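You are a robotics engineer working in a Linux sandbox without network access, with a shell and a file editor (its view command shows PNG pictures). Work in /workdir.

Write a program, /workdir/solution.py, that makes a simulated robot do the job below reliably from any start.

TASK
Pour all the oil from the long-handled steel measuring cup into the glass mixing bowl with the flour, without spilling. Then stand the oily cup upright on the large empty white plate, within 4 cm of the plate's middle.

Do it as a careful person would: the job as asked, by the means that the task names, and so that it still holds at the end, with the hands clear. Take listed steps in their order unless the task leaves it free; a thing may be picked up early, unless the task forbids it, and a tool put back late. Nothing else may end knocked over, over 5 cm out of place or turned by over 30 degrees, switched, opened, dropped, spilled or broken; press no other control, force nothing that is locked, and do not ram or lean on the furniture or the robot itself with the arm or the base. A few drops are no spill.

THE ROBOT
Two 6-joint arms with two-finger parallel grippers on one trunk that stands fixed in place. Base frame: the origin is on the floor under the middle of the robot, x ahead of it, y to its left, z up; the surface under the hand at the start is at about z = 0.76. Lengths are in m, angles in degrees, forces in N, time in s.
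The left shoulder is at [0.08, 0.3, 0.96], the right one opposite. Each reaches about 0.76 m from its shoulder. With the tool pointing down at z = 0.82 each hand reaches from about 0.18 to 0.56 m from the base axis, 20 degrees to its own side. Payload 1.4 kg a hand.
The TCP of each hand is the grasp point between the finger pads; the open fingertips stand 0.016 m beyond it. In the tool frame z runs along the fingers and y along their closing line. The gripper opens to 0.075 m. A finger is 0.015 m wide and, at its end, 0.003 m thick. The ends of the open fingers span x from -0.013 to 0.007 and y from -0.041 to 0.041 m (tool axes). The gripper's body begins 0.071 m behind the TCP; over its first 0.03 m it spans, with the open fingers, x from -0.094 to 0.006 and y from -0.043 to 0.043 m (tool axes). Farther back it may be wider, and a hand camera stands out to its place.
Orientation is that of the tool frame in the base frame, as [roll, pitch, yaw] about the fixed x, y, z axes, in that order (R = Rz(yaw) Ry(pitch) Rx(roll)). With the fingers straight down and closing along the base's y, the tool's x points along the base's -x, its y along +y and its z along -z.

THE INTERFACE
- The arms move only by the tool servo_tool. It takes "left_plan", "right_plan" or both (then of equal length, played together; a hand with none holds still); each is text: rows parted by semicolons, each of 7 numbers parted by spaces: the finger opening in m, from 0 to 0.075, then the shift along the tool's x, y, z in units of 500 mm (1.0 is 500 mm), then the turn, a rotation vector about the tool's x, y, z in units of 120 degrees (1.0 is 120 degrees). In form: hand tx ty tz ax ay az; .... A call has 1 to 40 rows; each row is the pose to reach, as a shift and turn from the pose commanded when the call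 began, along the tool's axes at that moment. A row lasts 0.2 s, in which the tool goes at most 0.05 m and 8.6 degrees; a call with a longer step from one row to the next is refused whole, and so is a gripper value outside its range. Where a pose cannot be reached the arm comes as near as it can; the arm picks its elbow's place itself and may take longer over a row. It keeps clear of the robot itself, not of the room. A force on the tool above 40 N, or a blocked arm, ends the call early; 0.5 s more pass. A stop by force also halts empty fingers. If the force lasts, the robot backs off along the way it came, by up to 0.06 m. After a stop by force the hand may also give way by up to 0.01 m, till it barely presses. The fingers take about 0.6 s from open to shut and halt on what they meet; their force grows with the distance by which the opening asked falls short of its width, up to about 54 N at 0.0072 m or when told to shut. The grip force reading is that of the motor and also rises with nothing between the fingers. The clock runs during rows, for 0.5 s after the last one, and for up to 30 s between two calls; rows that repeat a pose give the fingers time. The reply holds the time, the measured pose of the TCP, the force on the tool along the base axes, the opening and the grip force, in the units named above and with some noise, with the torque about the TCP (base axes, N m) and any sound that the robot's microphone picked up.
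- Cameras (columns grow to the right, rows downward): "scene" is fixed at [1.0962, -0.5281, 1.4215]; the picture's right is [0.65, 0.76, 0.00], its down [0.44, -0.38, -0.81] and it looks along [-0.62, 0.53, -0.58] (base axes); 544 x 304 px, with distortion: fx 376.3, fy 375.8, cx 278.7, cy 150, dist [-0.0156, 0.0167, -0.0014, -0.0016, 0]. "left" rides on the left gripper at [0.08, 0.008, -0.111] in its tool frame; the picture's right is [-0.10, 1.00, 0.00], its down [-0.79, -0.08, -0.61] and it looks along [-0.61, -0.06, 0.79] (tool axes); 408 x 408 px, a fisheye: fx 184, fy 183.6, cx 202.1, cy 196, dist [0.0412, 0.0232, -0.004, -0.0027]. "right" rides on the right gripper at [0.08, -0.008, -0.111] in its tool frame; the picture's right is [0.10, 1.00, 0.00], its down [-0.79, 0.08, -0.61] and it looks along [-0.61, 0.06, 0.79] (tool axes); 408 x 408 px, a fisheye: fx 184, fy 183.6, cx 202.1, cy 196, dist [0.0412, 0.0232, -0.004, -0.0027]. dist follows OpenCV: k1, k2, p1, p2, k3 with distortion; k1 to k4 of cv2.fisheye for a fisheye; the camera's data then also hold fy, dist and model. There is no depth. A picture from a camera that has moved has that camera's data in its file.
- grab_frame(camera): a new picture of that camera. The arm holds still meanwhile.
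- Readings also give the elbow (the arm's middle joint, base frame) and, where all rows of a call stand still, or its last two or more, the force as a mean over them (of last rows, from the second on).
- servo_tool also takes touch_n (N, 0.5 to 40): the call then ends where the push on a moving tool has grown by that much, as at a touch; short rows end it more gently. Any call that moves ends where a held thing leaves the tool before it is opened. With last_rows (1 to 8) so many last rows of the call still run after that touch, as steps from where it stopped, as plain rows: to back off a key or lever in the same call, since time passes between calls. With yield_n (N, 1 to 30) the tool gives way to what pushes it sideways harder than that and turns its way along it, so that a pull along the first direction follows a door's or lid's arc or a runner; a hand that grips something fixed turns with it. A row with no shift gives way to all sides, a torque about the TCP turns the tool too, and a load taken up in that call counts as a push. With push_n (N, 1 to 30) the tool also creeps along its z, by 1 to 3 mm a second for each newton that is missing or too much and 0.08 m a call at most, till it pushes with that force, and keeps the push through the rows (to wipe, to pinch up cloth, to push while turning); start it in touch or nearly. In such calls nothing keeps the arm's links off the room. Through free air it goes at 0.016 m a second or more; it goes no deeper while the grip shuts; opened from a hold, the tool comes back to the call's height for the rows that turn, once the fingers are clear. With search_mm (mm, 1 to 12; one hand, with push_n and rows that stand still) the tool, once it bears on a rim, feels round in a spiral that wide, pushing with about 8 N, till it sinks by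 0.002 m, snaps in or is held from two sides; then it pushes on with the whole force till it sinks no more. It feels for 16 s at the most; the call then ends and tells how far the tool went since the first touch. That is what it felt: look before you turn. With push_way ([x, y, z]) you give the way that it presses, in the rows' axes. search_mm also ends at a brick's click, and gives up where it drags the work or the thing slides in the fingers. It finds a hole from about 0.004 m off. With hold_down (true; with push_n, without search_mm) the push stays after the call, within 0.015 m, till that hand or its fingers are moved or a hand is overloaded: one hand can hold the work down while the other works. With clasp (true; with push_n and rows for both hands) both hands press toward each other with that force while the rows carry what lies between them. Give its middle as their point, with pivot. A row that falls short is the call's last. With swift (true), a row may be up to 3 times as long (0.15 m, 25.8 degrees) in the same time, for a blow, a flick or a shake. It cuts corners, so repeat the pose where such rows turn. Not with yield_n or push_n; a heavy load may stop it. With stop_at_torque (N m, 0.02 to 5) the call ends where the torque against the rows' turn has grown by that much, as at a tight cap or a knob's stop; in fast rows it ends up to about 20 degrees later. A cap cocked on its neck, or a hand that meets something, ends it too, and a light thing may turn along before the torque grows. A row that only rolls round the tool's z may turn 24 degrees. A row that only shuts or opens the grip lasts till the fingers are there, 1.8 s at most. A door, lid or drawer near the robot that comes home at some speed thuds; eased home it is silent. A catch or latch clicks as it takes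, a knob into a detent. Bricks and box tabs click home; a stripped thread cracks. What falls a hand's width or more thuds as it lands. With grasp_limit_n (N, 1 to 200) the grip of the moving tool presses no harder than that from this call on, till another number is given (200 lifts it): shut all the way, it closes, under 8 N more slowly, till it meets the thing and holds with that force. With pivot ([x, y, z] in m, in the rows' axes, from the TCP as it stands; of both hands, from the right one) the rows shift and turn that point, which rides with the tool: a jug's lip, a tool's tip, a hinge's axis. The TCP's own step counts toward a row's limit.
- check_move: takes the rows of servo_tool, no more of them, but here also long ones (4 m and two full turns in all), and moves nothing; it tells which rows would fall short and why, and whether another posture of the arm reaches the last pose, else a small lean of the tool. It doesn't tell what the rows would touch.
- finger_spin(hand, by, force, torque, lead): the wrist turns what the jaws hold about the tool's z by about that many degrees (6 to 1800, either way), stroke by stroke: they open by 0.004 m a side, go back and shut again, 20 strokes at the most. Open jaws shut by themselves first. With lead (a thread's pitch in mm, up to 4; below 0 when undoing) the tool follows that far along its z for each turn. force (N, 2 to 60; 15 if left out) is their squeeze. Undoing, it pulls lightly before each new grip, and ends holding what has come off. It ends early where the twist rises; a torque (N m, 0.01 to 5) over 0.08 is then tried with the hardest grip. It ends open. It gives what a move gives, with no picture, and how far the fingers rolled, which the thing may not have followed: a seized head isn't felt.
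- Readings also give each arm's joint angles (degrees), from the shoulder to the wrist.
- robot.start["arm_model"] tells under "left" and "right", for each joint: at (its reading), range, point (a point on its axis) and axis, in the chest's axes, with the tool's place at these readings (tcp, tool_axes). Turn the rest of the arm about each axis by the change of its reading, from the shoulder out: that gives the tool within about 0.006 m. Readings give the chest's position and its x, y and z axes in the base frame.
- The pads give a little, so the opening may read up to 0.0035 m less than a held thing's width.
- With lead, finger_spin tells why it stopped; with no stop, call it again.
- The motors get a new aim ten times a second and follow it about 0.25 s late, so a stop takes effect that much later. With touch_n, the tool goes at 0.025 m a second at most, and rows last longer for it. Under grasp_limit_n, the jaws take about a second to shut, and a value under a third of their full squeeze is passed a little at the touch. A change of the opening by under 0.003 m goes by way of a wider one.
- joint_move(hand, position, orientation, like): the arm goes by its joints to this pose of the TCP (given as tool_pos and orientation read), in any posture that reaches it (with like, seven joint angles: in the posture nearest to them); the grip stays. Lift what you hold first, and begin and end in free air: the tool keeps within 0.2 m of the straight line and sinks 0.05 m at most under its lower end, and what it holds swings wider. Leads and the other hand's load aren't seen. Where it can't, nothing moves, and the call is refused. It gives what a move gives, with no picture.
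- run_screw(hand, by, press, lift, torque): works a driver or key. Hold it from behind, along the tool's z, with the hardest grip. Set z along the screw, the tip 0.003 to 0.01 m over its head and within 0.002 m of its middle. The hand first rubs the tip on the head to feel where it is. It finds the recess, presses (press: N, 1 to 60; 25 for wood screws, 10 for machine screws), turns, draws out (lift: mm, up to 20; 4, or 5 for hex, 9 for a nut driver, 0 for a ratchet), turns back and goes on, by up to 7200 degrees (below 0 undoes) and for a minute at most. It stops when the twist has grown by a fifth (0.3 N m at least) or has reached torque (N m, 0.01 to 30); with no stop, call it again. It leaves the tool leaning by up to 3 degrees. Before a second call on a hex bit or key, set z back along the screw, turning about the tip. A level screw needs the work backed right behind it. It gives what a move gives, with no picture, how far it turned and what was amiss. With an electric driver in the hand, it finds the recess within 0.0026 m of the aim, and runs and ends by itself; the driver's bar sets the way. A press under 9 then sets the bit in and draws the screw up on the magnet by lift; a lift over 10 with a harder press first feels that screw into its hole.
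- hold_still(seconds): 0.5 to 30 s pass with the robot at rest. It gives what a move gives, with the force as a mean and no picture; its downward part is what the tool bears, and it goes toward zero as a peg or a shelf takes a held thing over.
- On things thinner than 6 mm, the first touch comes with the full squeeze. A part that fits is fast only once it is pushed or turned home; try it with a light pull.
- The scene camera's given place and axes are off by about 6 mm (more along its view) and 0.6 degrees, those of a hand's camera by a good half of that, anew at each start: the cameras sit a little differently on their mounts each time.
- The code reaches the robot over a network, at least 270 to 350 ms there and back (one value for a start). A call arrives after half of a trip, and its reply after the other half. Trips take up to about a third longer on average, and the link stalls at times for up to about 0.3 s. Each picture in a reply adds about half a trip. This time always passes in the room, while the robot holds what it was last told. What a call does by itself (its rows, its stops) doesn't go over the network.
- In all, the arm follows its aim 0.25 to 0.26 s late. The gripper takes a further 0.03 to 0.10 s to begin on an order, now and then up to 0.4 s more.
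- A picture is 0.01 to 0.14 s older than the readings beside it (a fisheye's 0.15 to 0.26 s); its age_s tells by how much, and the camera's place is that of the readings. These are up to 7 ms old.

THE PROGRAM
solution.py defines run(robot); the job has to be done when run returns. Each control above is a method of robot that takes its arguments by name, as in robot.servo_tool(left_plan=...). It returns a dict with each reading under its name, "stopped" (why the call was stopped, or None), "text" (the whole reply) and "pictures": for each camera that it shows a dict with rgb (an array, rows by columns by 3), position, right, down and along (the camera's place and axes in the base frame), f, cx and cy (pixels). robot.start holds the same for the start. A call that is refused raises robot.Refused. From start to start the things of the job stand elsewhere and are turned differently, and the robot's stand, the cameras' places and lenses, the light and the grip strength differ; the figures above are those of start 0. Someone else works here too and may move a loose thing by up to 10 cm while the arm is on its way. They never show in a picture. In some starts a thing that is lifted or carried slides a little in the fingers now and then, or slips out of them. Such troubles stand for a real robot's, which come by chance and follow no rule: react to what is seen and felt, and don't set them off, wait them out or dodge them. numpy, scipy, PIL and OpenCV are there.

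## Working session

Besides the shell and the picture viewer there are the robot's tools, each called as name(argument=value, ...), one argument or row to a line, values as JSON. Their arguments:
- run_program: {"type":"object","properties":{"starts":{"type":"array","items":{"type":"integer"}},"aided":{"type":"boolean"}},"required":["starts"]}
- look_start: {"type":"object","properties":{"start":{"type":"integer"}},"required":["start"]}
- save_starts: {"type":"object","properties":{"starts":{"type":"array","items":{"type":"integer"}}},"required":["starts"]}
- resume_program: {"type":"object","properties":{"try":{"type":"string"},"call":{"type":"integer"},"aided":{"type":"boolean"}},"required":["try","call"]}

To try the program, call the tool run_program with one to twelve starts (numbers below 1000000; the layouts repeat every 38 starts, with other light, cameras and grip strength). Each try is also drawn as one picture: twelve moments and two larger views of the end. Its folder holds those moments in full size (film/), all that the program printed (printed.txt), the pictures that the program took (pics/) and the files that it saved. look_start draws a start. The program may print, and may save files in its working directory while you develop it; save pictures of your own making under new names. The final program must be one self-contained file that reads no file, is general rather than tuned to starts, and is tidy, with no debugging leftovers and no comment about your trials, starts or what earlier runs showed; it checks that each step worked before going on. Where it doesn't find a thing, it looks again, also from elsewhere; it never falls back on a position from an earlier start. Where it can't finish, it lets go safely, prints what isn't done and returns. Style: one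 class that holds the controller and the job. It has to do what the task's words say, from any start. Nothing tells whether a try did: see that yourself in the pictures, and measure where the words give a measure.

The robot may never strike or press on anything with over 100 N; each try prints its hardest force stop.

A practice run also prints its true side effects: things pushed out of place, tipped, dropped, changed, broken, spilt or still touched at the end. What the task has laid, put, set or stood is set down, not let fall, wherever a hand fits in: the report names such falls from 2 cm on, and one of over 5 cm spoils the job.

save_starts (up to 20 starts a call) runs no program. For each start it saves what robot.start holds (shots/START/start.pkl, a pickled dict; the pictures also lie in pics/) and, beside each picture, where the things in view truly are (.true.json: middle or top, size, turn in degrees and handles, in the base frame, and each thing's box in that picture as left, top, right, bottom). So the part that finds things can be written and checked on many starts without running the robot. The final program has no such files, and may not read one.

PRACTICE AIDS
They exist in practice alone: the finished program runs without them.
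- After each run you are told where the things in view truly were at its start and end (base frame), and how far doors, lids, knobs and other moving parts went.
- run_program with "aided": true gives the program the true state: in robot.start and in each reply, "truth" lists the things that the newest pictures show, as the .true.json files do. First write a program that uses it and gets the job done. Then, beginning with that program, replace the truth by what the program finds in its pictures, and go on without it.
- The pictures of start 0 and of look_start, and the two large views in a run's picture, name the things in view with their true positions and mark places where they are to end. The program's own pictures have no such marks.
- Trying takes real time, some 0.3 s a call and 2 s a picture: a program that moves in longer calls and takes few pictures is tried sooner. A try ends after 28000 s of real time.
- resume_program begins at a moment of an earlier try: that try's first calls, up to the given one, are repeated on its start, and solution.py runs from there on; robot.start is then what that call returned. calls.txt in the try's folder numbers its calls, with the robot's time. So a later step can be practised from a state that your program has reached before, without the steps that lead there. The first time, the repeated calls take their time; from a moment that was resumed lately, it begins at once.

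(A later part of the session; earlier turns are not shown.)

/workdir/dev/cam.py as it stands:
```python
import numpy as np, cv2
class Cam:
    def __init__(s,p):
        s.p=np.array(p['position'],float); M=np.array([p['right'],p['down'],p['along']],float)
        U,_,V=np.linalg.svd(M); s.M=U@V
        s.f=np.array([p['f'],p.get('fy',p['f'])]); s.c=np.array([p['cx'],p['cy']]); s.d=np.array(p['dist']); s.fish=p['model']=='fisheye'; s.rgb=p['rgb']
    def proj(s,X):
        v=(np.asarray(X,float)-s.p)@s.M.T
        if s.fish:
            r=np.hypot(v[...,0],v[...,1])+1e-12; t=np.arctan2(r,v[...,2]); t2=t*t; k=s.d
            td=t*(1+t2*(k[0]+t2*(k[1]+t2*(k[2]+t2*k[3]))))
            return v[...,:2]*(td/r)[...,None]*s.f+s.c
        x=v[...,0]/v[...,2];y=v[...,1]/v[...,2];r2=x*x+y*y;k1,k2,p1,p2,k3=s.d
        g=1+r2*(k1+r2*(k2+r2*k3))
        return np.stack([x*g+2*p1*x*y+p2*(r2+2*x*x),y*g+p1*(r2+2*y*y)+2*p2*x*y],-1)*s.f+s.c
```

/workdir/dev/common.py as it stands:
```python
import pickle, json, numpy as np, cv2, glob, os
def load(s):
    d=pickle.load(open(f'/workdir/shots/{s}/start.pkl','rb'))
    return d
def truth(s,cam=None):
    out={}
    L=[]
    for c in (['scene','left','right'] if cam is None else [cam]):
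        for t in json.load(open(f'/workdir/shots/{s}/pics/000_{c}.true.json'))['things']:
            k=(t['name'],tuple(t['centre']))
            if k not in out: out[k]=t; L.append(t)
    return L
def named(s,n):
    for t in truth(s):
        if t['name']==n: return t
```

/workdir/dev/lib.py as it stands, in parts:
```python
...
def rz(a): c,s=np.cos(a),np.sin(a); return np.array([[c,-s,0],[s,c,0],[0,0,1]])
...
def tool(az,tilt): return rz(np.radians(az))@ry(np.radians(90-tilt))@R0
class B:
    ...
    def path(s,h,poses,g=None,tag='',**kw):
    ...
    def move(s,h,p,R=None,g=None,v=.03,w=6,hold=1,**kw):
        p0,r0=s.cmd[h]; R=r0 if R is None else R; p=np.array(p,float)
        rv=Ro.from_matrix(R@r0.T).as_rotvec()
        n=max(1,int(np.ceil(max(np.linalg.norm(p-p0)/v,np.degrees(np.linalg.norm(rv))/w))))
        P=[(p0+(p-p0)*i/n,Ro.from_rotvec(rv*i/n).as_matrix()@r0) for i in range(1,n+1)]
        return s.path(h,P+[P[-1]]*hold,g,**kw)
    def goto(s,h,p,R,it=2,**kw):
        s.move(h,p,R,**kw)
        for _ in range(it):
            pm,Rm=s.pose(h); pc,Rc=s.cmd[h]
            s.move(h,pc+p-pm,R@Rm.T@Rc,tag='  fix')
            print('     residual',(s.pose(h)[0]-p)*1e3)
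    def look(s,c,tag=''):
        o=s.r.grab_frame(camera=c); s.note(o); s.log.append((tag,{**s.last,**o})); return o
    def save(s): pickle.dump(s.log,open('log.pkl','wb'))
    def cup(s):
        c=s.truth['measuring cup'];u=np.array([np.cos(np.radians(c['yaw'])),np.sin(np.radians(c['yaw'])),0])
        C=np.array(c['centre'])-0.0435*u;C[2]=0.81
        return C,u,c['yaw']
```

View /workdir/out/a.png

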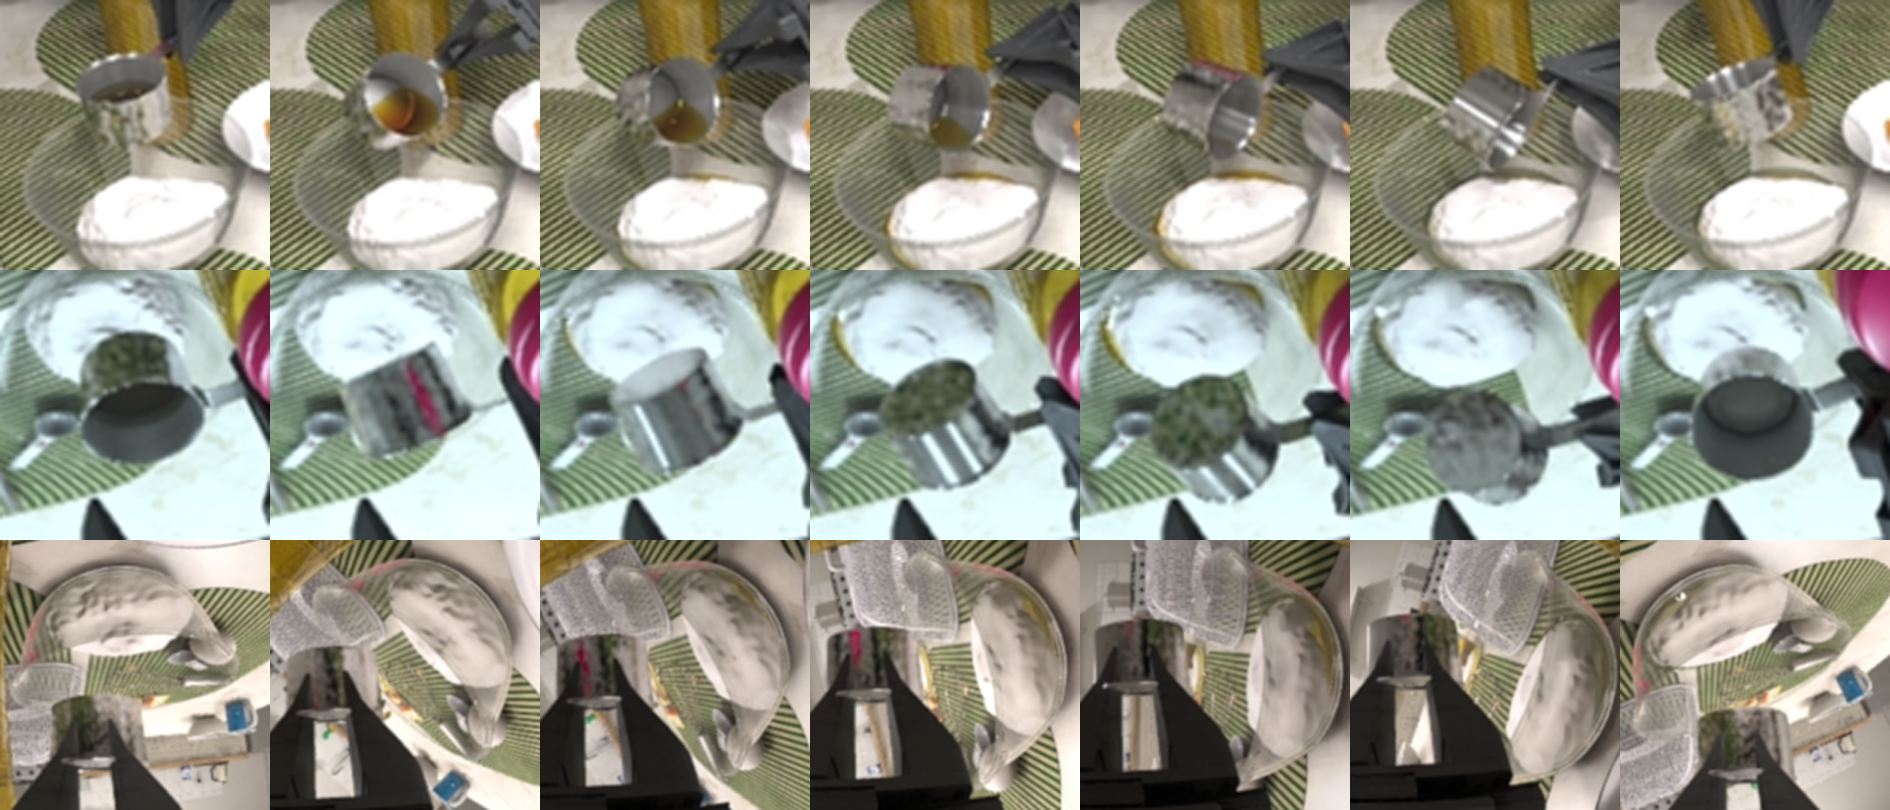

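```bash
cd /workdir
cat dev/lib.py > solution.py; cat >> solution.py <<'E'
def run(robot):
    b=B(robot); h='left'
    def both(t):
        b.look(h,t); b.look('scene',t); c=b.truth['measuring cup']; print('   TRUE',t,c['centre'],c['yaw'],c['tilt'],c['handles'])
    try:
        C,u,yaw=b.cup()
        b.move('right',b.cmd['right'][0]+[0,0,.06],tag='r up')
        b.move(h,b.cmd[h][0]+[0,0,.08],tag='up')
        rad=np.degrees(np.arctan2(C[1]-.3,C[0]-.06)); dist=np.hypot(C[1]-.3,C[0]-.06)
        az=rad-(10 if dist>.68 else 30); tilt=57 if dist>.68 else 50
        R=tool(az,tilt); n=-rz(np.radians(az))[:,1]
        G=C+.036*n+[0,0,0.0]; f=rz(np.radians(az))[:,0]
        b.move(h,G-0.06*f+[0,0,.10],R,g=.04,tag='pre'); both('pre')
        b.goto(h,G-.01*f+[0,0,.04],R,tag='pre2',it=1); both('pre2')
        b.goto(h,G,R,tag='at',v=.01,it=1); both('at')
        b.move(h,b.cmd[h][0],g=0.0,hold=4,tag='shut')
        both('shut')
        Rc0=rz(np.radians(yaw)); Rg=Rc0.T@R; pg=Rc0.T@(G-C)
        def hand(c,yaw):
            Rc=rz(np.radians(yaw)); return c+Rc@pg,Rc@Rg
        b.goto(h,*hand(C+[0,0,.02]-.01*f,yaw),v=.01,it=1,tag='lift'); both('lift')
        C2=C-rz(np.radians(rad))[:,0]*max(0,dist-.62)
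        for k in (1,2,3):
            b.goto(h,*hand(C+(C2-C)*min(1,k/2)+[0,0,.02],yaw+k*(45 if dist>.68 else 70)/3),v=.01,w=4,it=1,tag='turn')
        both('turned')
        for k in range(8):
            b.move(h,b.cmd[h][0]-[0,0,.006],tag='down',hold=2); b.look(h,'down');c=b.truth['measuring cup'];print('     ',c['centre'],c['tilt'],c['foot_top_z'],b.last['left_torque'])
        b.move(h,b.cmd[h][0],g=0.035,hold=4,tag='open'); both('open')
        b.move(h,b.cmd[h][0]+[0,0,.07],v=.015,tag='back')
        both('end')
        b.move(h,[.45,.12,1.05],tool(0,45),g=0.075,tag='show')
        b.move('right',b.cmd['right'][0]+[0,0,.05],tool(0,20),tag='r')
        b.move('right',[.40,-.12,1.08],tool(60,50),tag='r')
        b.look('right','show'); b.look('scene','show');b.look('left','show')
        b.move(h,[.45,.12,1.05],tool(0,45),g=0.016,hold=4,tag='show')
        b.look('right','show'); b.look('scene','show');b.look('left','show')
    finally: b.save()
E
```

```text
(no output)
```

run_program(
  starts=[0],
  aided=true,
)

```text
start 0: the program ran to its end; ended at 68 s after 60 calls; force stops 0; side effects: none; picture: runs/005_start0/film.png
truly, at the start (base frame, m): measuring cup middle [0.753, 0.035, 0.786], turned 16.0 degrees; glass mixing bowl middle [0.631, -0.253, 0.805], turned 135.0 degrees; side plate middle [0.634, 0.204, 0.77], turned -142.0 degrees; striped place mat middle [0.33, -0.205, 0.761], turned -137.0 degrees; oil bottle middle [0.466, -0.257, 0.868], turned 135.0 degrees; bottle cap middle [0.466, -0.257, 0.97], turned 135.0 degrees; plate middle [0.512, -0.1, 0.776], turned 135.0 degrees; striped place mat middle [0.591, -0.492, 0.761], turned 135.0 degrees; striped place mat middle [0.374, -0.678, 0.761], turned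 135.0 degrees
truly, at the end (base frame, m): measuring cup middle [0.676, 0.092, 0.786], turned 52.0 degrees; glass mixing bowl middle [0.631, -0.253, 0.805], turned 135.0 degrees; side plate middle [0.634, 0.204, 0.77], turned -142.0 degrees; bottle cap middle [0.466, -0.257, 0.97], turned 135.0 degrees; oil bottle middle [0.466, -0.257, 0.868], turned 135.0 degrees; plate middle [0.512, -0.1, 0.776], turned 135.0 degrees; striped place mat middle [0.33, -0.205, 0.761], turned -137.0 degrees
  TRUE turned [0.665, 0.095, 0.801] 54.0 8 [[0.691, 0.135, 0.829]]
down t 34.4 pos [0.6403 0.0195 0.8311] err mm [-2.1 -0.2 -0.1] deg [-0.2  1.1 -0.6] F [0.5, -0.3, 1.7] open 0.0046 54.3 None []
      [0.667, 0.094, 0.801] 8 [0.765, 0.838] [-0.06, 0.05, -0.07]
down t 36.4 pos [0.6396 0.0193 0.823 ] err mm [-2.8 -0.4 -2.2] deg [-0.2  1.2 -0.7] F [0.7, 0.2, 1.5] open 0.0046 53.7 None []
      [0.666, 0.094, 0.793] 8 [0.757, 0.83] [-0.01, 0.09, -0.1]
down t 38.3 pos [0.6414 0.0183 0.8233] err mm [-1.  -1.4  4.1] deg [-0.5  0.6 -0.6] F [0.2, 0.1, 1.9] open 0.0046 53.7 None []
      [0.668, 0.093, 0.794] 9 [0.757, 0.831] [0.01, 0.17, -0.09]
down t 40.2 pos [0.6431 0.0182 0.8235] err mm [ 0.7 -1.5 10.3] deg [-0.6 -0.  -0.5] F [-1.2, 0.1, 2.8] open 0.0046 54.0 None []
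      [0.67, 0.093, 0.794] 9 [0.757, 0.832] [0.04, 0.18, -0.05]
down t 42.2 pos [0.6453 0.0183 0.8233] err mm [ 2.9 -1.4 16.1] deg [-0.6 -0.8 -0.2] F [-2.9, 2.5, 2.6] open 0.0046 53.7 None []
      [0.672, 0.093, 0.795] 10 [0.756, 0.834] [0.03, 0.24, 0.0]
down t 44.1 pos [0.647  0.0181 0.8231] err mm [ 4.6 -1.6 21.9] deg [-0.6 -1.6  0.1] F [-3.4, 1.0, 3.8] open 0.0046 53.9 None []
      [0.674, 0.093, 0.796] 11 [0.756, 0.836] [0.09, 0.25, 0.01]
down t 46.0 pos [0.649  0.0171 0.8231] err mm [ 6.6 -2.6 27.9] deg [-0.6 -2.4  0.2] F [2.0, -1.1, 4.0] open 0.0046 54.3 None []
      [0.676, 0.093, 0.797] 12 [0.756, 0.838] [0.13, 0.32, -0.04]
down t 48.0 pos [0.6504 0.0179 0.8225] err mm [ 8.  -1.8 33.3] deg [-0.5 -2.9  0.5] F [-5.6, 2.5, 6.4] open 0.0046 53.8 None []
      [0.677, 0.092, 0.798] 12 [0.755, 0.84] [0.15, 0.36, 0.07]
open t 50.5 pos [0.6493 0.0185 0.8121] err mm [ 6.9 -1.2 22.9] deg [-0.3 -2.6  0.8] F [-3.1, 1.5, 4.5] open 0.0346 0.1 None []
   TRUE open [0.676, 0.093, 0.786] 55.0 0 [[0.704, 0.133, 0.81]]
back t 53.5 pos [0.6396 0.0229 0.8449] err mm [ -2.8   3.2 -14.3] deg [1.1 0.8 0.2] F [-0.1, -0.1, -2.5] open 0.0346 0.0 None []
   TRUE end [0.676, 0.092, 0.786] 52.0 0 [[0.706, 0.13, 0.81]]
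show t 57.6 pos [0.4524 0.1171 1.047 ] err mm [ 2.4 -2.9 -3. ] deg [ 0.  -0.2  0.3] F [2.5, -2.2, 1.8] open 0.0747 0.1 None []
r t 59.5 pos [ 0.3055 -0.3013  0.9947] err mm [-0.2 -0.6  0.3] deg [ 0.2  0.3 -0.1] F [2.3, 0.8, 0.8] open 0.0749 0.0 None []
r t 63.0 pos [ 0.398  -0.1222  1.078 ] err mm [-2.  -2.2 -2. ] deg [-0.2  0.6 -0.6] F [-6.9, -0.6, -5.2] open 0.0749 0.0 None []
show t 66.7 pos [0.452  0.1175 1.047 ] err mm [ 2.  -2.5 -3. ] deg [ 0.1 -0.1  0. ] F [2.7, -2.3, 0.2] open 0.0162 0.0 None []
```

```bash
cd /workdir/dev; grep -E " t [0-9]|TRUE" ../runs/005_start0/printed.txt | cut -c1-150 | head -24 | tail -21; python3 -c "
from cam import *; import pickle
log=pickle.load(open('../runs/005_start0/log.pkl','rb'))
tags=['pre','pre2','at','shut','turned']
rows=[]
for cam,hw in [('scene',50),('left',90)]:
    r=[]
    for t,o in log:
        if t in tags and cam in o.get('pictures',{}):
            p=o['pictures'][cam];c=Cam(p);m=c.proj(np.array(o['left_tool_pos'])).astype(int)
            im=cv2.getRectSubPix(p['rgb'],(2*hw,2*hw),(float(m[0]),float(m[1])))
            if cam=='left': im=im[::-1,::-1]
            r.append(cv2.resize(im,(320,320),interpolation=cv2.INTER_CUBIC))
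    rows.append(np.hstack(r))
r=[o['pictures']['right']['rgb'][::-1,::-1] for t,o in log if t=='show' and 'right' in o.get('pictures',{})]
rows.append(np.hstack([cv2.resize(x[50:300,4:404],(800,500),interpolation=cv2.INTER_CUBIC) for x in r]))
cv2.imwrite('../out/a.png',np.vstack(rows)[:,:,::-1])
"
```

```text
   TRUE pre [0.753, 0.035, 0.786] 16.0 0 [[0.799, 0.049, 0.81]]
pre2 t 9.3 pos [0.6834 0.0007 0.8579] err mm [0.2 2.4 7.9] deg [-0.3 -1.  -0.2] F [-1.9, 0.3, -0.3] open 0.04 0.1 None []
  fix t 10.6 pos [ 0.6837 -0.002   0.8483] err mm [0.8 2.1 6.2] deg [-0.1 -0.7 -0.2] F [-8.7, 4.4, 0.3] open 0.04 0.1 None []
   TRUE pre2 [0.753, 0.035, 0.786] 16.0 0 [[0.799, 0.049, 0.81]]
at t 13.4 pos [ 0.6899 -0.005   0.8143] err mm [-1.7  2.2  4.3] deg [0.3 0.2 0.1] F [-7.9, 4.4, 1.3] open 0.04 0.0 None []
  fix t 14.6 pos [ 0.6939 -0.0072  0.8113] err mm [0.7 2.1 5.6] deg [ 0.1 -0.5  0.2] F [-2.1, 1.5, 1.3] open 0.04 0.1 None []
   TRUE at [0.753, 0.035, 0.786] 16.0 0 [[0.799, 0.049, 0.81]]
shut t 17.7 pos [ 0.6969 -0.0087  0.8149] err mm [3.7 0.6 9.2] deg [-0.1 -1.2 -0.1] F [4.5, -1.5, 1.7] open 0.0071 54.6 None []
   TRUE shut [0.754, 0.037, 0.787] 18.0 3 [[0.8, 0.054, 0.81]]
lift t 20.3 pos [ 0.6821 -0.0004  0.8158] err mm [ -1.1   1.3 -14.2] deg [ 0.7  0.6 -0. ] F [8.2, -4.3, -2.9] open 0.0071 54.0 None []
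  fix t 21.6 pos [0.6774 0.0016 0.8172] err mm [ -6.8   4.6 -27. ] deg [1.5 2.6 0. ] F [4.7, -1.8, -3.6] open 0.0071 54.2 None []
   TRUE lift [0.733, 0.046, 0.785] 18.0 4 [[0.78, 0.063, 0.806]]
turn t 24.4 pos [0.6559 0.0089 0.8149] err mm [ -3.8   3.  -15.1] deg [ 0.8  1.7 -0.5] F [7.6, -4.3, -2.4] open 0.0071 54.0 None []
  fix t 25.6 pos [0.6568 0.0088 0.8219] err mm [ -6.7   5.8 -23.2] deg [ 1.4  2.6 -0.2] F [2.4, -0.3, -1.6] open 0.0053 54.0 None []
turn t 27.7 pos [0.6288 0.023  0.8218] err mm [ 0.2  1.6 -8.2] deg [ 0.3  0.6 -0.2] F [2.7, -0.8, -0.8] open 0.0048 53.8 None []
  fix t 28.9 pos [0.627  0.0226 0.8217] err mm [ -1.4   2.9 -16.5] deg [ 1.   1.2 -0.4] F [2.5, -1.8, -2.7] open 0.0048 54.2 None []
turn t 30.7 pos [0.6336 0.0245 0.8228] err mm [-4.4  2.4 -7.2] deg [ 0.   1.6 -0.8] F [-5.9, 5.0, -1.3] open 0.0048 53.9 None []
  fix t 32.0 pos [0.6393 0.0205 0.8314] err mm [-3.1  0.8 -5.8] deg [-0.1  1.4 -0.7] F [-3.1, 1.9, 0.5] open 0.0046 53.8 None []
   TRUE turned [0.665, 0.095, 0.801] 54.0 8 [[0.691, 0.135, 0.829]]
down t 34.4 pos [0.6403 0.0195 0.8311] err mm [-2.1 -0.2 -0.1] deg [-0.2  1.1 -0.6] F [0.5, -0.3, 1.7] open 0.0046 54.3 None []
down t 36.4 pos [0.6396 0.0193 0.823 ] err mm [-2.8 -0.4 -2.2] deg [-0.2  1.2 -0.7] F [0.7, 0.2, 1.5] open 0.0046 53.7 None []
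```

View /workdir/out/a.png

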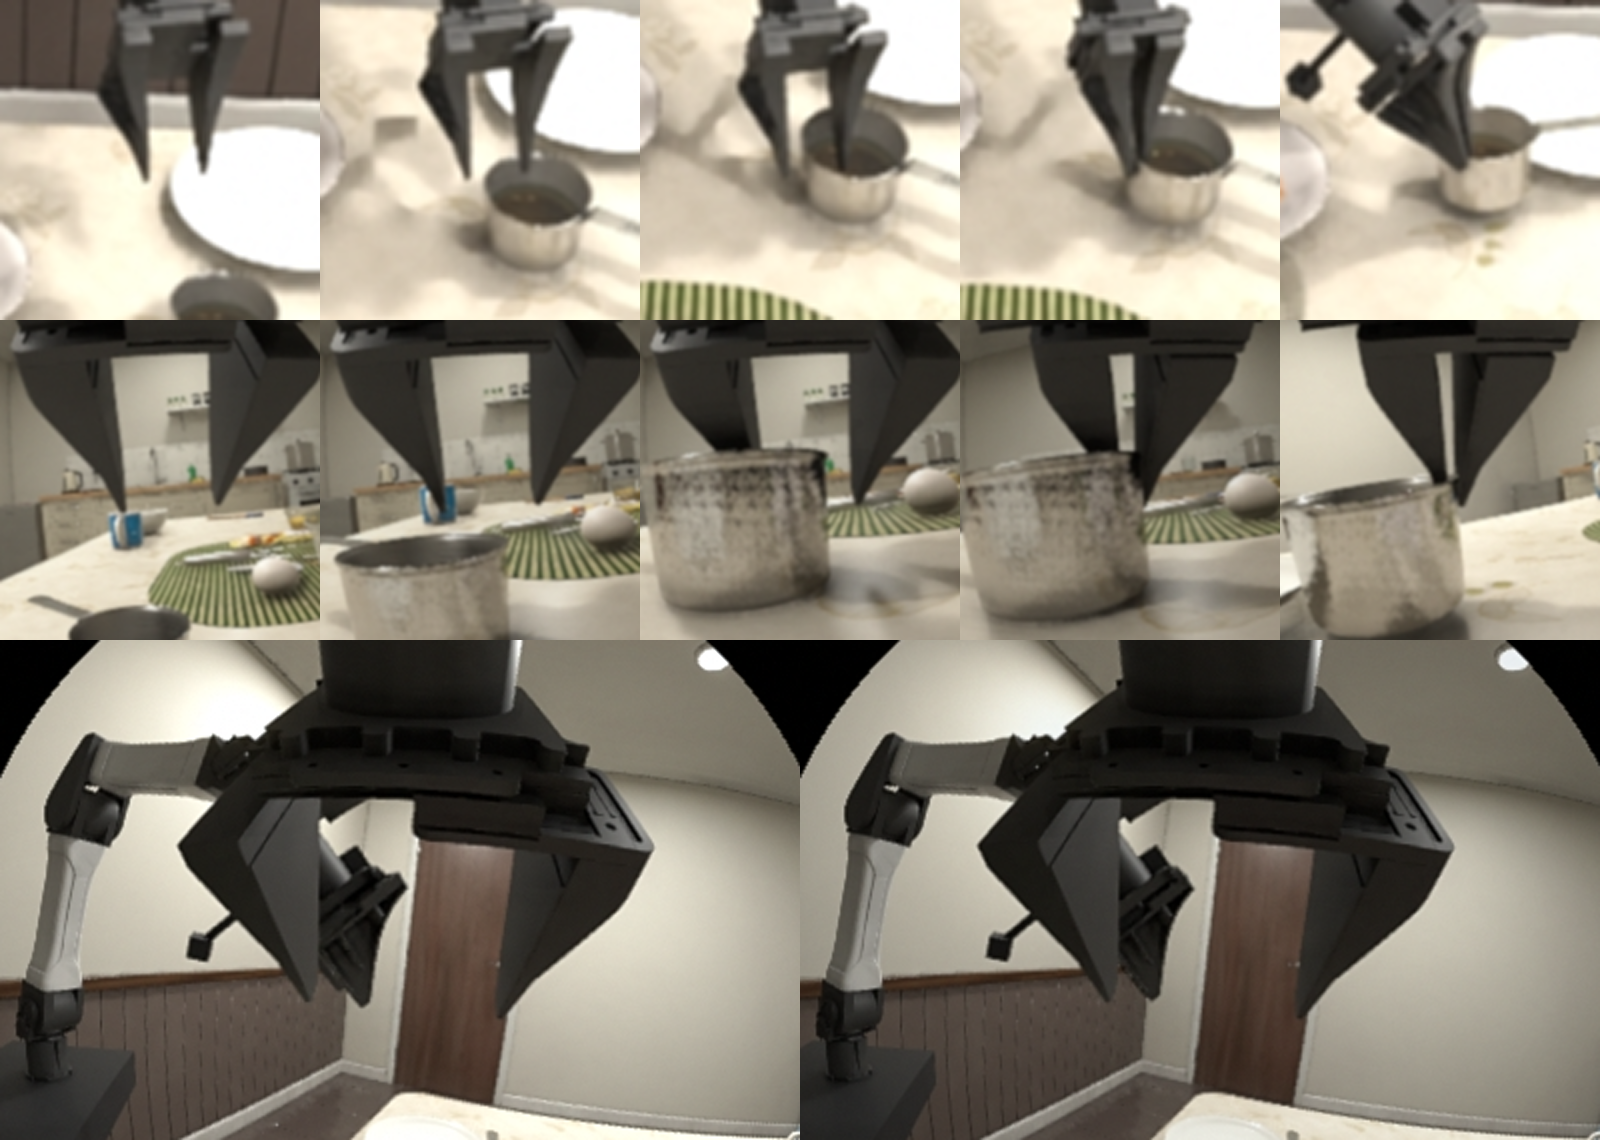

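```bash
cd /workdir/dev; python3 -c "
from cam import *; import pickle
from common import *
log=pickle.load(open('../runs/005_start0/log.pkl','rb'))
def ortho(p,c0,z=.76,hw=.09,n=400):
    c=Cam(p);g=np.linspace(-hw,hw,n);X,Y=np.meshgrid(g,g,indexing='ij')
    q=c.proj(np.stack([c0[0]+X,c0[1]+Y,0*X+z],-1)).astype(np.float32)
    return cv2.remap(p['rgb'],q[...,0],q[...,1],cv2.INTER_CUBIC)
r=[ortho(o['pictures']['scene'],(.70,.02)) for t,o in log if t in('turned','show') and 'scene' in o.get('pictures',{})][:2]
r+=[ortho(load(s)['pictures']['scene'],(.70,.02)) for s in (6,31)]
cv2.imwrite('../out/a.png',np.hstack(r)[:,:,::-1])
"
```

```text
(no output)
```

View /workdir/out/a.png

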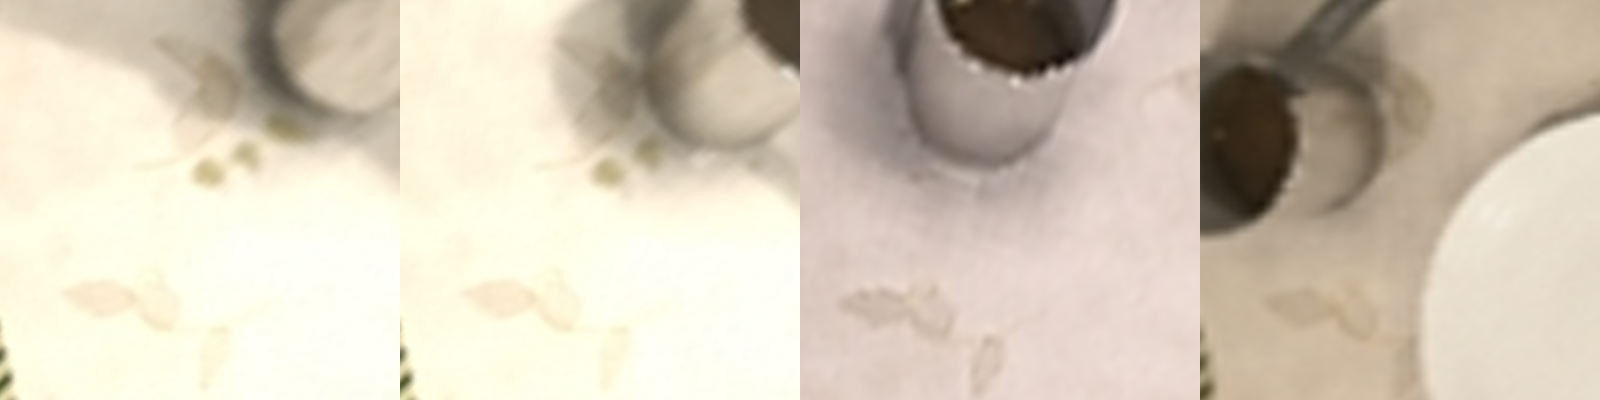

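```bash
cd /workdir
cd dev; python3 -c "
from cam import *
from common import *
def ortho(p,z):
    c=Cam(p);X,Y=np.meshgrid(np.arange(.25,.95,.0025),np.arange(-.5,.5,.0025),indexing='ij')
    q=c.proj(np.stack([X,Y,0*X+z],-1)).astype(np.float32)
    return cv2.remap(p['rgb'],q[...,0],q[...,1],cv2.INTER_CUBIC)
rows=[]
for s in (0,12,31,36):
    o=ortho(load(s)['pictures']['scene'],.785); f=o.astype(np.float32)
    y=f.mean(2); t=np.median(f[(y>np.percentile(y,60))&(y<np.percentile(y,90))],0); print(s,t)
    n=f/t
    w=np.clip((n[...,2]-n[...,:2].mean(2))/(n.mean(2)+.05)*1200+128,0,255).astype(np.uint8)
    b=np.clip(n[...,2]*180,0,255).astype(np.uint8)
    g=cv2.GaussianBlur(n[...,2],(0,0),1.0); m=np.hypot(cv2.Sobel(g,-1,1,0),cv2.Sobel(g,-1,0,1))/8
    m=(255*m/(m+.01)).astype(np.uint8)
    rows.append(np.hstack([o,*[np.dstack([a]*3) for a in (w,b,m)]]))
cv2.imwrite('../out/a.png',np.vstack(rows)[:,:,::-1])
"
```

```text
0 [253. 244. 221.]
12 [243. 217. 189.]
31 [167. 151. 131.]
36 [205. 192. 176.]
```

View /workdir/out/a.png

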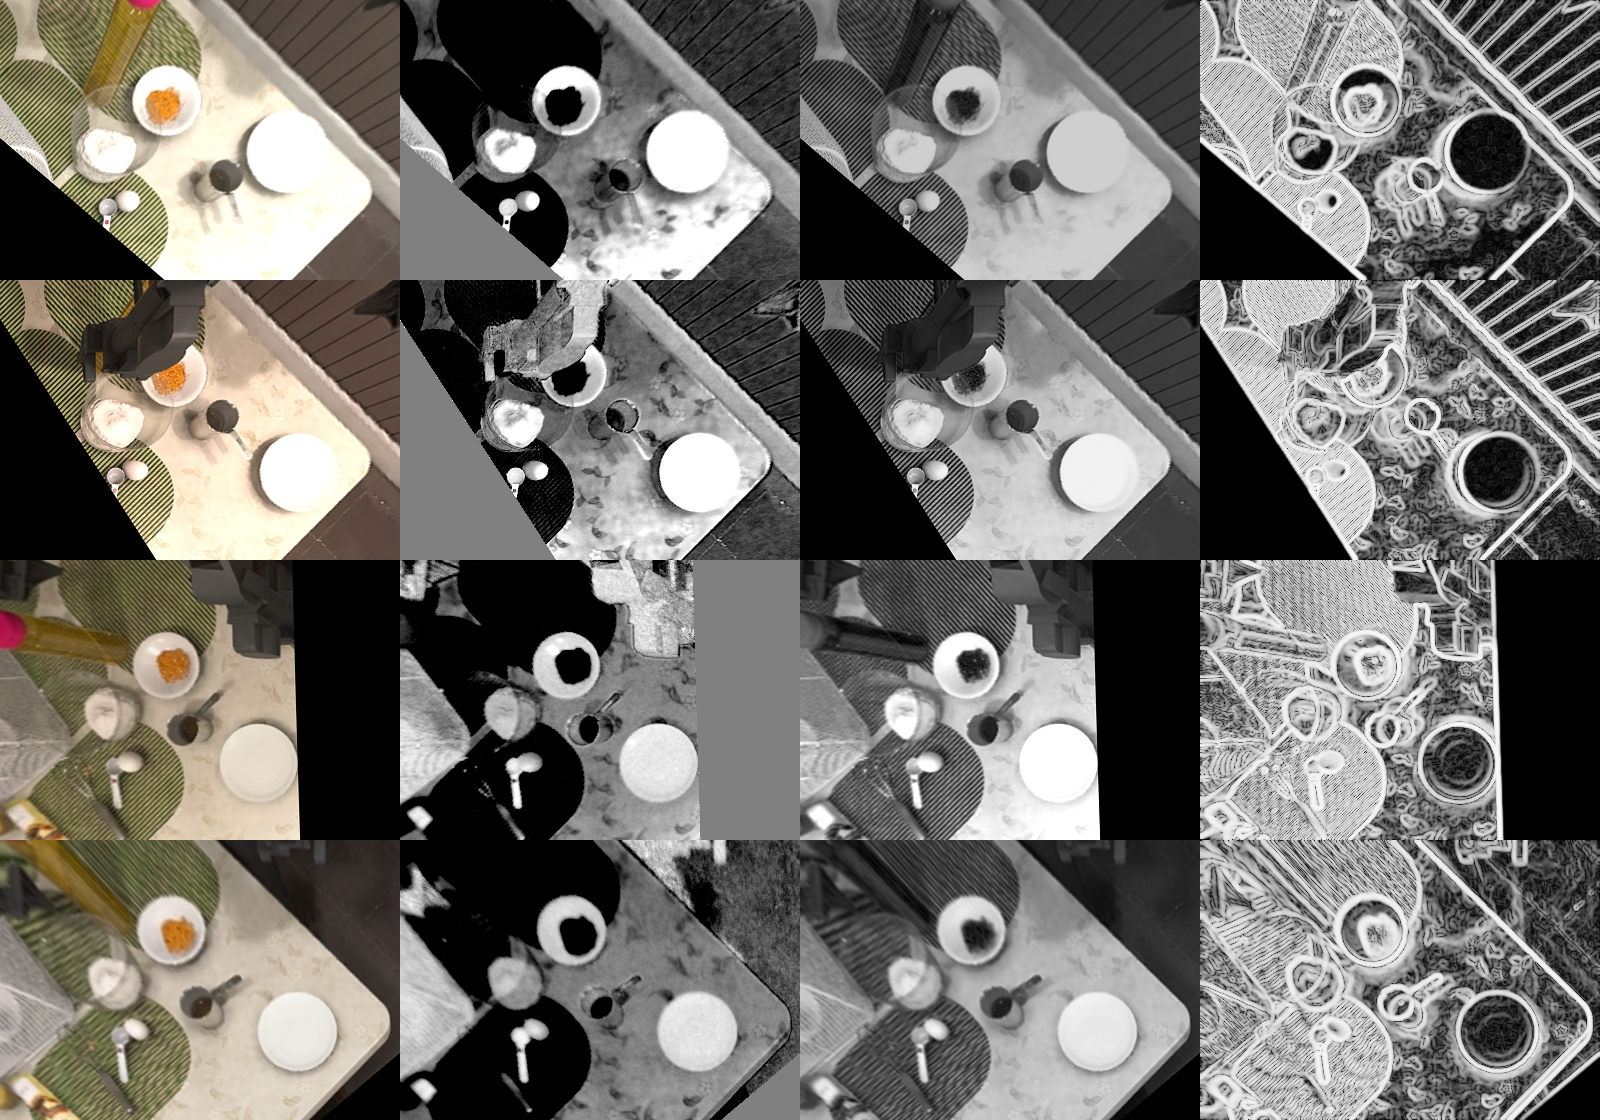

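```bash
cd /workdir/dev; cat > p_head.py <<'E'
"""Pour the oil from the steel measuring cup into the mixing bowl, then stand the cup on the white plate."""
import itertools

import cv2
import numpy as np
from scipy import ndimage, optimize, signal
from scipy.spatial.transform import Rotation

UP = np.array([0.0, 0.0, 1.0])
TABLE = 0.76

# The things of the job (m). The cup's frame lies in the middle of its mouth, x along the handle.
CUP_RADIUS, CUP_FOOT_RADIUS, CUP_HEIGHT = 0.0375, 0.034, 0.052
HANDLE_END, HANDLE_WIDTH = 0.126, 0.017
RIM = TABLE + CUP_HEIGHT
PLATE_RADIUS, PLATE_TOP, PLATE_FLOOR = 0.099, TABLE + 0.019, TABLE + 0.006
BOWL_RADIUS, BOWL_TOP = 0.101, TABLE + 0.09
FLOUR_RADIUS, FLOUR_LEVEL = 0.06, TABLE + 0.03
DISH_RADIUS, DISH_TOP = 0.084, TABLE + 0.031
BOTTLE_RADIUS, BOTTLE_TOP = 0.043, TABLE + 0.222


def turn(axis, degrees):
    """Rotation matrix (or a stack of them) about the x, y or z axis."""
    angle = np.radians(np.asarray(degrees, float))
    i, j = {"x": (1, 2), "y": (2, 0), "z": (0, 1)}[axis]
    matrix = np.tile(np.eye(3), angle.shape + (1, 1))
    matrix[..., i, i] = matrix[..., j, j] = np.cos(angle)
    matrix[..., j, i] = np.sin(angle)
    matrix[..., i, j] = -np.sin(angle)
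    return matrix


def frame(position, rotation=np.eye(3)):
    """Homogeneous transform (or a stack of them)."""
    position, rotation = np.asarray(position, float), np.asarray(rotation, float)
    pose = np.tile(np.eye(4), np.broadcast_shapes(position.shape[:-1], rotation.shape[:-2]) + (1, 1))
    pose[..., :3, :3], pose[..., :3, 3] = rotation, position
    return pose


def place(pose, points):
    """Points of a frame, given in its parent."""
    return points @ np.swapaxes(pose[..., :3, :3], -1, -2) + pose[..., None, :3, 3]


def heading(degrees):
    return turn("z", degrees)[..., 0]


def bearing(vector):
    return np.degrees(np.arctan2(vector[..., 1], vector[..., 0]))


def wrap(degrees):
    return (degrees + 180.0) % 360.0 - 180.0


E
cat > p_scene.py <<'E'
# ---------------------------------------------------------------- pictures

CELL = 0.0025
GRID = np.stack(np.meshgrid(np.arange(0.15, 1.05, CELL), np.arange(-0.7, 0.7, CELL), indexing="ij"), -1)


def project(picture, points):
    """Pixels (column, row) of points in the base frame; those out of sight lie far outside the picture."""
    axes = np.array([picture["right"], picture["down"], picture["along"]], float)
    x, y, z = np.moveaxis((points - np.asarray(picture["position"], float)) @ axes.T, -1, 0)
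    dist = picture["dist"]
    angle = np.arctan2(np.hypot(x, y), z)
    if picture["model"] == "fisheye":
        scale = angle * np.polyval([*dist[::-1], 1.0], angle ** 2) / np.maximum(np.hypot(x, y), 1e-9)
        u, v, seen = x * scale, y * scale, angle < 1.08
    else:
        x, y = x / np.maximum(z, 1e-3), y / np.maximum(z, 1e-3)
        r2 = x * x + y * y
        scale = np.polyval([dist[4], dist[1], dist[0], 1.0], r2)
        u = x * scale + 2 * dist[2] * x * y + dist[3] * (r2 + 2 * x * x)
        v = y * scale + 2 * dist[3] * x * y + dist[2] * (r2 + 2 * y * y)
        seen = angle < 1.0
    pixels = np.stack([u * picture["f"] + picture["cx"], v * picture["fy"] + picture["cy"]], -1)
    return np.where(seen[..., None], pixels, -1000.0)


def in_picture(picture, pixels):
    return np.all((pixels >= 0) & (pixels <= np.array(picture["rgb"].shape[1::-1]) - 1), -1)


def sample(image, pixels):
    """Interpolated values of an image at pixels (column, row)."""
    flat = pixels.reshape(-1, 2).astype(np.float32)
    padded = np.concatenate([flat, np.zeros((-len(flat) % 1024, 2), np.float32)]).reshape(-1, 1024, 2)
    values = cv2.remap(image, padded, None, cv2.INTER_LINEAR, borderMode=cv2.BORDER_REPLICATE)
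    return values.reshape(-1, *image.shape[2:])[:len(flat)].reshape(pixels.shape[:-1] + image.shape[2:])


def at_height(xy, z):
    xy = np.asarray(xy, float)[..., :2]
    return np.concatenate([xy, np.full(xy.shape[:-1] + (1,), z)], -1)


def balanced(picture):
    """The picture's colours relative to the tablecloth, which is the commonest bright surface."""
    rgb = picture["rgb"].astype(np.float32)
    pixels = project(picture, at_height(GRID[::4, ::4], TABLE))
    colours = sample(rgb, pixels[in_picture(picture, pixels)])
    light = colours.mean(1)
    low, high = np.percentile(light, [70, 92])
    return rgb / np.maximum(np.median(colours[(light >= low) & (light <= high)], 0), 1.0)


def top_down(picture, z):
    """The picture laid onto the level plane at height z, and where it covers that plane."""
    pixels = project(picture, at_height(GRID, z))
    return sample(balanced(picture), pixels), in_picture(picture, pixels)


def blueness(colours):
    return (colours[..., 2] - colours[..., :2].mean(-1)) / (colours.mean(-1) + 0.05)


def greenness(colours):
    return (colours[..., 1] - colours[..., ::2].mean(-1)) / (colours.mean(-1) + 0.05)


def disc_mean(image, outer, inner=0.0):
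    """Mean of a top-down image over the disc or annulus round each cell."""
    n = int(outer / CELL) + 1
    radius = np.hypot(*np.mgrid[-n:n + 1, -n:n + 1]) * CELL
    kernel = ((radius <= outer) & (radius >= inner)).astype(np.float32)
    return signal.fftconvolve(image.astype(np.float32), kernel / kernel.sum(), "same")


def ring_response(image, seen, radius, softness):
    """For each cell, the share (-1 to 1) of a circle round it across which the image falls outward."""
    slopes = [ndimage.gaussian_filter(image, 1.0, order=order) for order in ((1, 0), (0, 1))]
    weight = ndimage.binary_erosion(seen, iterations=3) / (np.hypot(*slopes) + softness)
    n = int(radius / CELL) + 3
    offsets = np.mgrid[-n:n + 1, -n:n + 1] * CELL
    distance = np.hypot(*offsets) + 1e-9
    band = np.exp(-0.5 * ((distance - radius) / (0.7 * CELL)) ** 2)
    return sum(signal.fftconvolve(slope * weight, offset / distance * band / band.sum(), "same")
               for slope, offset in zip(slopes, offsets))


def peak(score, least):
    """Place (x, y) of the highest score, or None if it is under the least."""
    cell = np.unravel_index(np.argmax(score), score.shape)
    if score[cell] < least:
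        return None
    near = (np.linalg.norm(GRID - GRID[cell], axis=-1) < 0.015) * np.maximum(score - 0.85 * score[cell], 0)
    return np.tensordot(near, GRID, 2) / near.sum()


def plate_score(picture):
    """A large disc, whiter than the cloth and with no food on it."""
    colours, seen = top_down(picture, PLATE_TOP)
    white = colours[..., 2] + 3 * blueness(colours)
    china = disc_mean((white > 1.0) & (colours[..., 2] > 0.7) & seen, PLATE_RADIUS - 0.008)
    food = disc_mean((blueness(colours) < -0.4) & (colours[..., 0] > 0.6) & seen, 0.06)
    return ring_response(white, seen, PLATE_RADIUS, 0.015) * np.clip(2 * china, 0, 1) - food


def dish_score(picture):
    """A smaller white disc with orange food on it."""
    colours, seen = top_down(picture, DISH_TOP)
    white = colours[..., 2] + 3 * blueness(colours)
    food = disc_mean((blueness(colours) < -0.4) & (colours[..., 0] > 0.6) & seen, 0.05)
    return ring_response(white, seen, DISH_RADIUS, 0.03) * np.clip(5 * food, 0, 1)


def flour_score(picture):
    """A pale heap that ends on all sides at about the flour's radius."""
    colours, seen = top_down(picture, FLOUR_LEVEL)
    pale = np.clip((ndimage.gaussian_filter(colours[..., 2], 1.0) - 0.45) / 0.3, 0, 1) * seen
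    pale *= np.clip((blueness(ndimage.gaussian_filter(colours, (1, 1, 0))) + 0.04) / 0.06, 0, 1)
    return disc_mean(pale, FLOUR_RADIUS - 0.004) - disc_mean(pale, FLOUR_RADIUS + 0.028, FLOUR_RADIUS + 0.004)


def mouth_score(picture, rim):
    """The cup's mouth: a dark disc of grey steel and brown oil."""
    colours, seen = top_down(picture, rim)
    light = colours.mean(-1)
    smooth = ndimage.gaussian_filter(colours, (1, 1, 0))
    inside = (light < 0.68) & (np.abs(greenness(smooth)) < 0.14) & seen
    return ring_response(-light, seen, CUP_RADIUS - 0.001, 0.03) * disc_mean(inside, CUP_RADIUS - 0.006)


def handle_score(picture, middle, yaws):
    """For each yaw, how clearly a strip with two edges runs out from the cup's mouth."""
    along, across = np.meshgrid(np.linspace(0.048, 0.115, 18), np.array([-1.6, -0.45, 0.45, 1.6]) * HANDLE_WIDTH / 2)
    points = np.stack([along, across, 0 * along], -1).reshape(-1, 3)
    colours = sample(balanced(picture), project(picture, place(frame(middle, turn("z", yaws)), points)))
    colours = colours.reshape(len(yaws), 4, -1, 3)
    score = 0
    for channel, softness in ((colours.mean(-1), 0.06), (blueness(colours), 0.04)):
        first, second = channel[:, 1] - channel[:, 0], channel[:, 2] - channel[:, 3]
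        both = np.where(first * second > 0, np.minimum(np.abs(first), np.abs(second)), 0)
        score = score + (both / (both + softness)).mean(-1) / 2
    return score


def cap_score(picture):
    """The bottle's pink cap."""
    colours, seen = top_down(picture, BOTTLE_TOP - 0.012)
    pink = (greenness(colours) < -0.5) & (colours[..., 2] > colours[..., 1]) & (colours[..., 0] > 0.25) & seen
    return disc_mean(pink, 0.042)


E
cat > t_scene.py <<'E'
import sys,time
exec(open('p_head.py').read()+open('p_scene.py').read())
from common import *
np.set_printoptions(precision=1,suppress=True,linewidth=200)
def two(score,r=.06):
    c=np.unravel_index(np.argmax(score),score.shape); return score[c],score[np.linalg.norm(GRID-GRID[c],axis=-1)>r].max()
S=[int(os.path.basename(p)) for p in glob.glob('../shots/*')]; S.sort()
E={};
for s in S:
    p=load(s)['pictures']['scene']; out=f'{s:3d}'; t0=time.time()
    c=named(s,'measuring cup'); C=np.array(c['centre'])-.0435*heading(c['yaw'])
    for n,sc,T in [('plate',plate_score(p),named(s,'side plate')),('dish',dish_score(p),named(s,'plate')),('flour',flour_score(p),named(s,'glass mixing bowl')),('cap',cap_score(p),named(s,'oil bottle')),('cup',mouth_score(p,RIM),dict(centre=C))]:
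        xy=peak(sc,-1); a,b=two(sc); e=(xy-T['centre'][:2])*1e3 if T else np.zeros(2)
        E.setdefault(n,[]).append([*e,a,b,s])
    yaws=np.arange(-180,180,1.5); h=handle_score(p,at_height(xy,RIM),yaws); k=h.argmax()
    E.setdefault('yaw',[]).append([wrap(yaws[k]-c['yaw']),0,h[k],h[np.abs(wrap(yaws-yaws[k]))>20].max(),s])
print(time.time()-t0)
P=np.array(E['plate'])
for n,v in E.items():
    v=np.array(v); d=v[:,:2]-(P[:,:2] if n not in('plate','yaw') else 0)
    print(n,'mean',v[:,:2].mean(0),'sd',v[:,:2].std(0),'max',np.abs(v[:,:2]).max(0),'rel sd',d.std(0),np.abs(d).max(0))
    print('   lowest',[(int(r[4]),round(float(r[2]),2),round(float(r[3]),2)) for r in v[np.argsort(v[:,2])[:5]]],'rival',[(int(r[4]),round(float(r[2]),2),round(float(r[3]),2)) for r in v[np.argsort(v[:,2]-v[:,3])[:5]]])
    print('   worst',[(int(r[4]),r[:2].round().tolist()) for r in v[np.argsort(-np.hypot(*d.T))[:5]]])
E
python3 t_scene.py
```

```text
1.0288383960723877
plate mean [-0.2 -0.8] sd [8.7 8.3] max [23.4 21.8] rel sd [8.7 8.3] [23.4 21.8]
   lowest [(31, 0.77, 0.35), (0, 0.78, 0.34), (7, 0.79, 0.3), (39, 0.82, 0.4), (32, 0.85, 0.31)] rival [(39, 0.82, 0.4), (31, 0.77, 0.35), (0, 0.78, 0.34), (11, 0.9, 0.44), (30, 0.87, 0.41)]
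   worst [(39, [-18.0, -22.0]), (14, [23.0, -9.0]), (8, [-22.0, -11.0]), (0, [-10.0, 21.0]), (1, [15.0, -14.0])]
dish mean [3.5 0.2] sd [9.6 8.8] max [26.4 23.3] rel sd [3.2 4.1] [12.4  9.8]
   lowest [(12, 0.55, 0.07), (22, 0.84, 0.12), (34, 0.84, 0.15), (4, 0.85, 0.03), (15, 0.85, 0.04)] rival [(12, 0.55, 0.07), (11, 0.87, 0.22), (5, 0.87, 0.2), (14, 0.87, 0.19), (25, 0.87, 0.18)]
   worst [(21, [21.0, 1.0]), (27, [12.0, 8.0]), (37, [13.0, 9.0]), (22, [7.0, -3.0]), (0, [-5.0, 12.0])]
flour mean [7.9 6. ] sd [ 9.5 10.4] max [31.1 28.7] rel sd [4.7 5.7] [16.1 19.2]
   lowest [(19, 0.74, 0.5), (4, 0.74, 0.7), (18, 0.74, 0.48), (32, 0.75, 0.56), (15, 0.75, 0.51)] rival [(4, 0.74, 0.7), (14, 0.91, 0.78), (26, 0.75, 0.62), (6, 0.8, 0.61), (32, 0.75, 0.56)]
   worst [(4, [8.0, 23.0]), (37, [18.0, 19.0]), (27, [16.0, 15.0]), (31, [3.0, 29.0]), (36, [11.0, 7.0])]
cap mean [0.5 1.5] sd [11.6 11.9] max [27.8 40.9] rel sd [7.6 9.5] [22.2 35.3]
   lowest [(12, 0.03, 0.02), (15, 0.27, 0.09), (4, 0.39, 0.12), (23, 0.69, 0.18), (25, 0.88, 0.2)] rival [(12, 0.03, 0.02), (15, 0.27, 0.09), (4, 0.39, 0.12), (23, 0.69, 0.18), (35, 0.98, 0.41)]
   worst [(12, [-17.0, -41.0]), (39, [0.0, 0.0]), (1, [0.0, 0.0]), (37, [17.0, 17.0]), (21, [24.0, 7.0])]
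cup mean [1.2 0.2] sd [8.7 8.1] max [23.8 18.4] rel sd [2.1 2.5] [5.6 6.5]
   lowest [(3, 0.6, 0.58), (27, 0.64, 0.59), (34, 0.65, 0.55), (29, 0.65, 0.55), (39, 0.66, 0.52)] rival [(3, 0.6, 0.58), (4, 0.66, 0.61), (27, 0.64, 0.59), (13, 0.68, 0.6), (9, 0.69, 0.59)]
   worst [(0, [-4.0, 14.0]), (21, [14.0, 2.0]), (27, [8.0, 5.0]), (31, [-0.0, 15.0]), (22, [2.0, -1.0])]
yaw mean [1.9 0. ] sd [30.7  0. ] max [139.5   0. ] rel sd [30.7  0. ] [139.5   0. ]
   lowest [(16, 0.33, 0.28), (12, 0.36, 0.25), (36, 0.41, 0.22), (27, 0.42, 0.41), (22, 0.45, 0.29)] rival [(27, 0.42, 0.41), (16, 0.33, 0.28), (3, 0.54, 0.47), (34, 0.52, 0.44), (32, 0.5, 0.42)]
   worst [(34, [-140.0, 0.0]), (3, [123.0, 0.0]), (27, [38.0, 0.0]), (16, [36.0, 0.0]), (12, [20.0, 0.0])]
```

```bash
cd /workdir/dev; cat > t_v.py <<'E'
exec(open('p_head.py').read()+open('p_scene.py').read())
from common import *
r1=[];r2=[]
def crop(p,xy,z):
    g=np.linspace(-.15,.15,240);G=np.stack(np.meshgrid(g,g,indexing='ij'),-1)+xy
    im=sample(p['rgb'],project(p,at_height(G,z))).copy(); cv2.circle(im,(120,120),30,(255,0,0),1); return im
for s in (3,4,27,34,16,12,13):
    p=load(s)['pictures']['scene']; sc=mouth_score(p,RIM); xy=peak(sc,0); r1.append(crop(p,xy,RIM))
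    sc[np.linalg.norm(GRID-xy,axis=-1)<.06]=0; x2=peak(sc,0); print(s,xy,x2); r2.append(crop(p,x2,RIM))
cv2.imwrite('../out/a.png',np.vstack([np.hstack(r1),np.hstack(r2)])[:,:,::-1])
E
python3 t_v.py
```

```text
3 [0.5980851  0.02440544] [ 0.52329951 -0.04692269]
4 [0.63194768 0.00939613] [ 0.47863241 -0.07215558]
27 [0.64437681 0.00391121] [ 0.52257152 -0.03401822]
34 [ 0.62732415 -0.00233059] [ 0.52734031 -0.06956464]
16 [ 0.63720557 -0.00999535] [ 0.50132664 -0.04149138]
12 [0.60423919 0.02562569] [ 0.62476081 -0.05647106]
13 [0.55412493 0.06562404] [ 0.50145756 -0.04688892]
```

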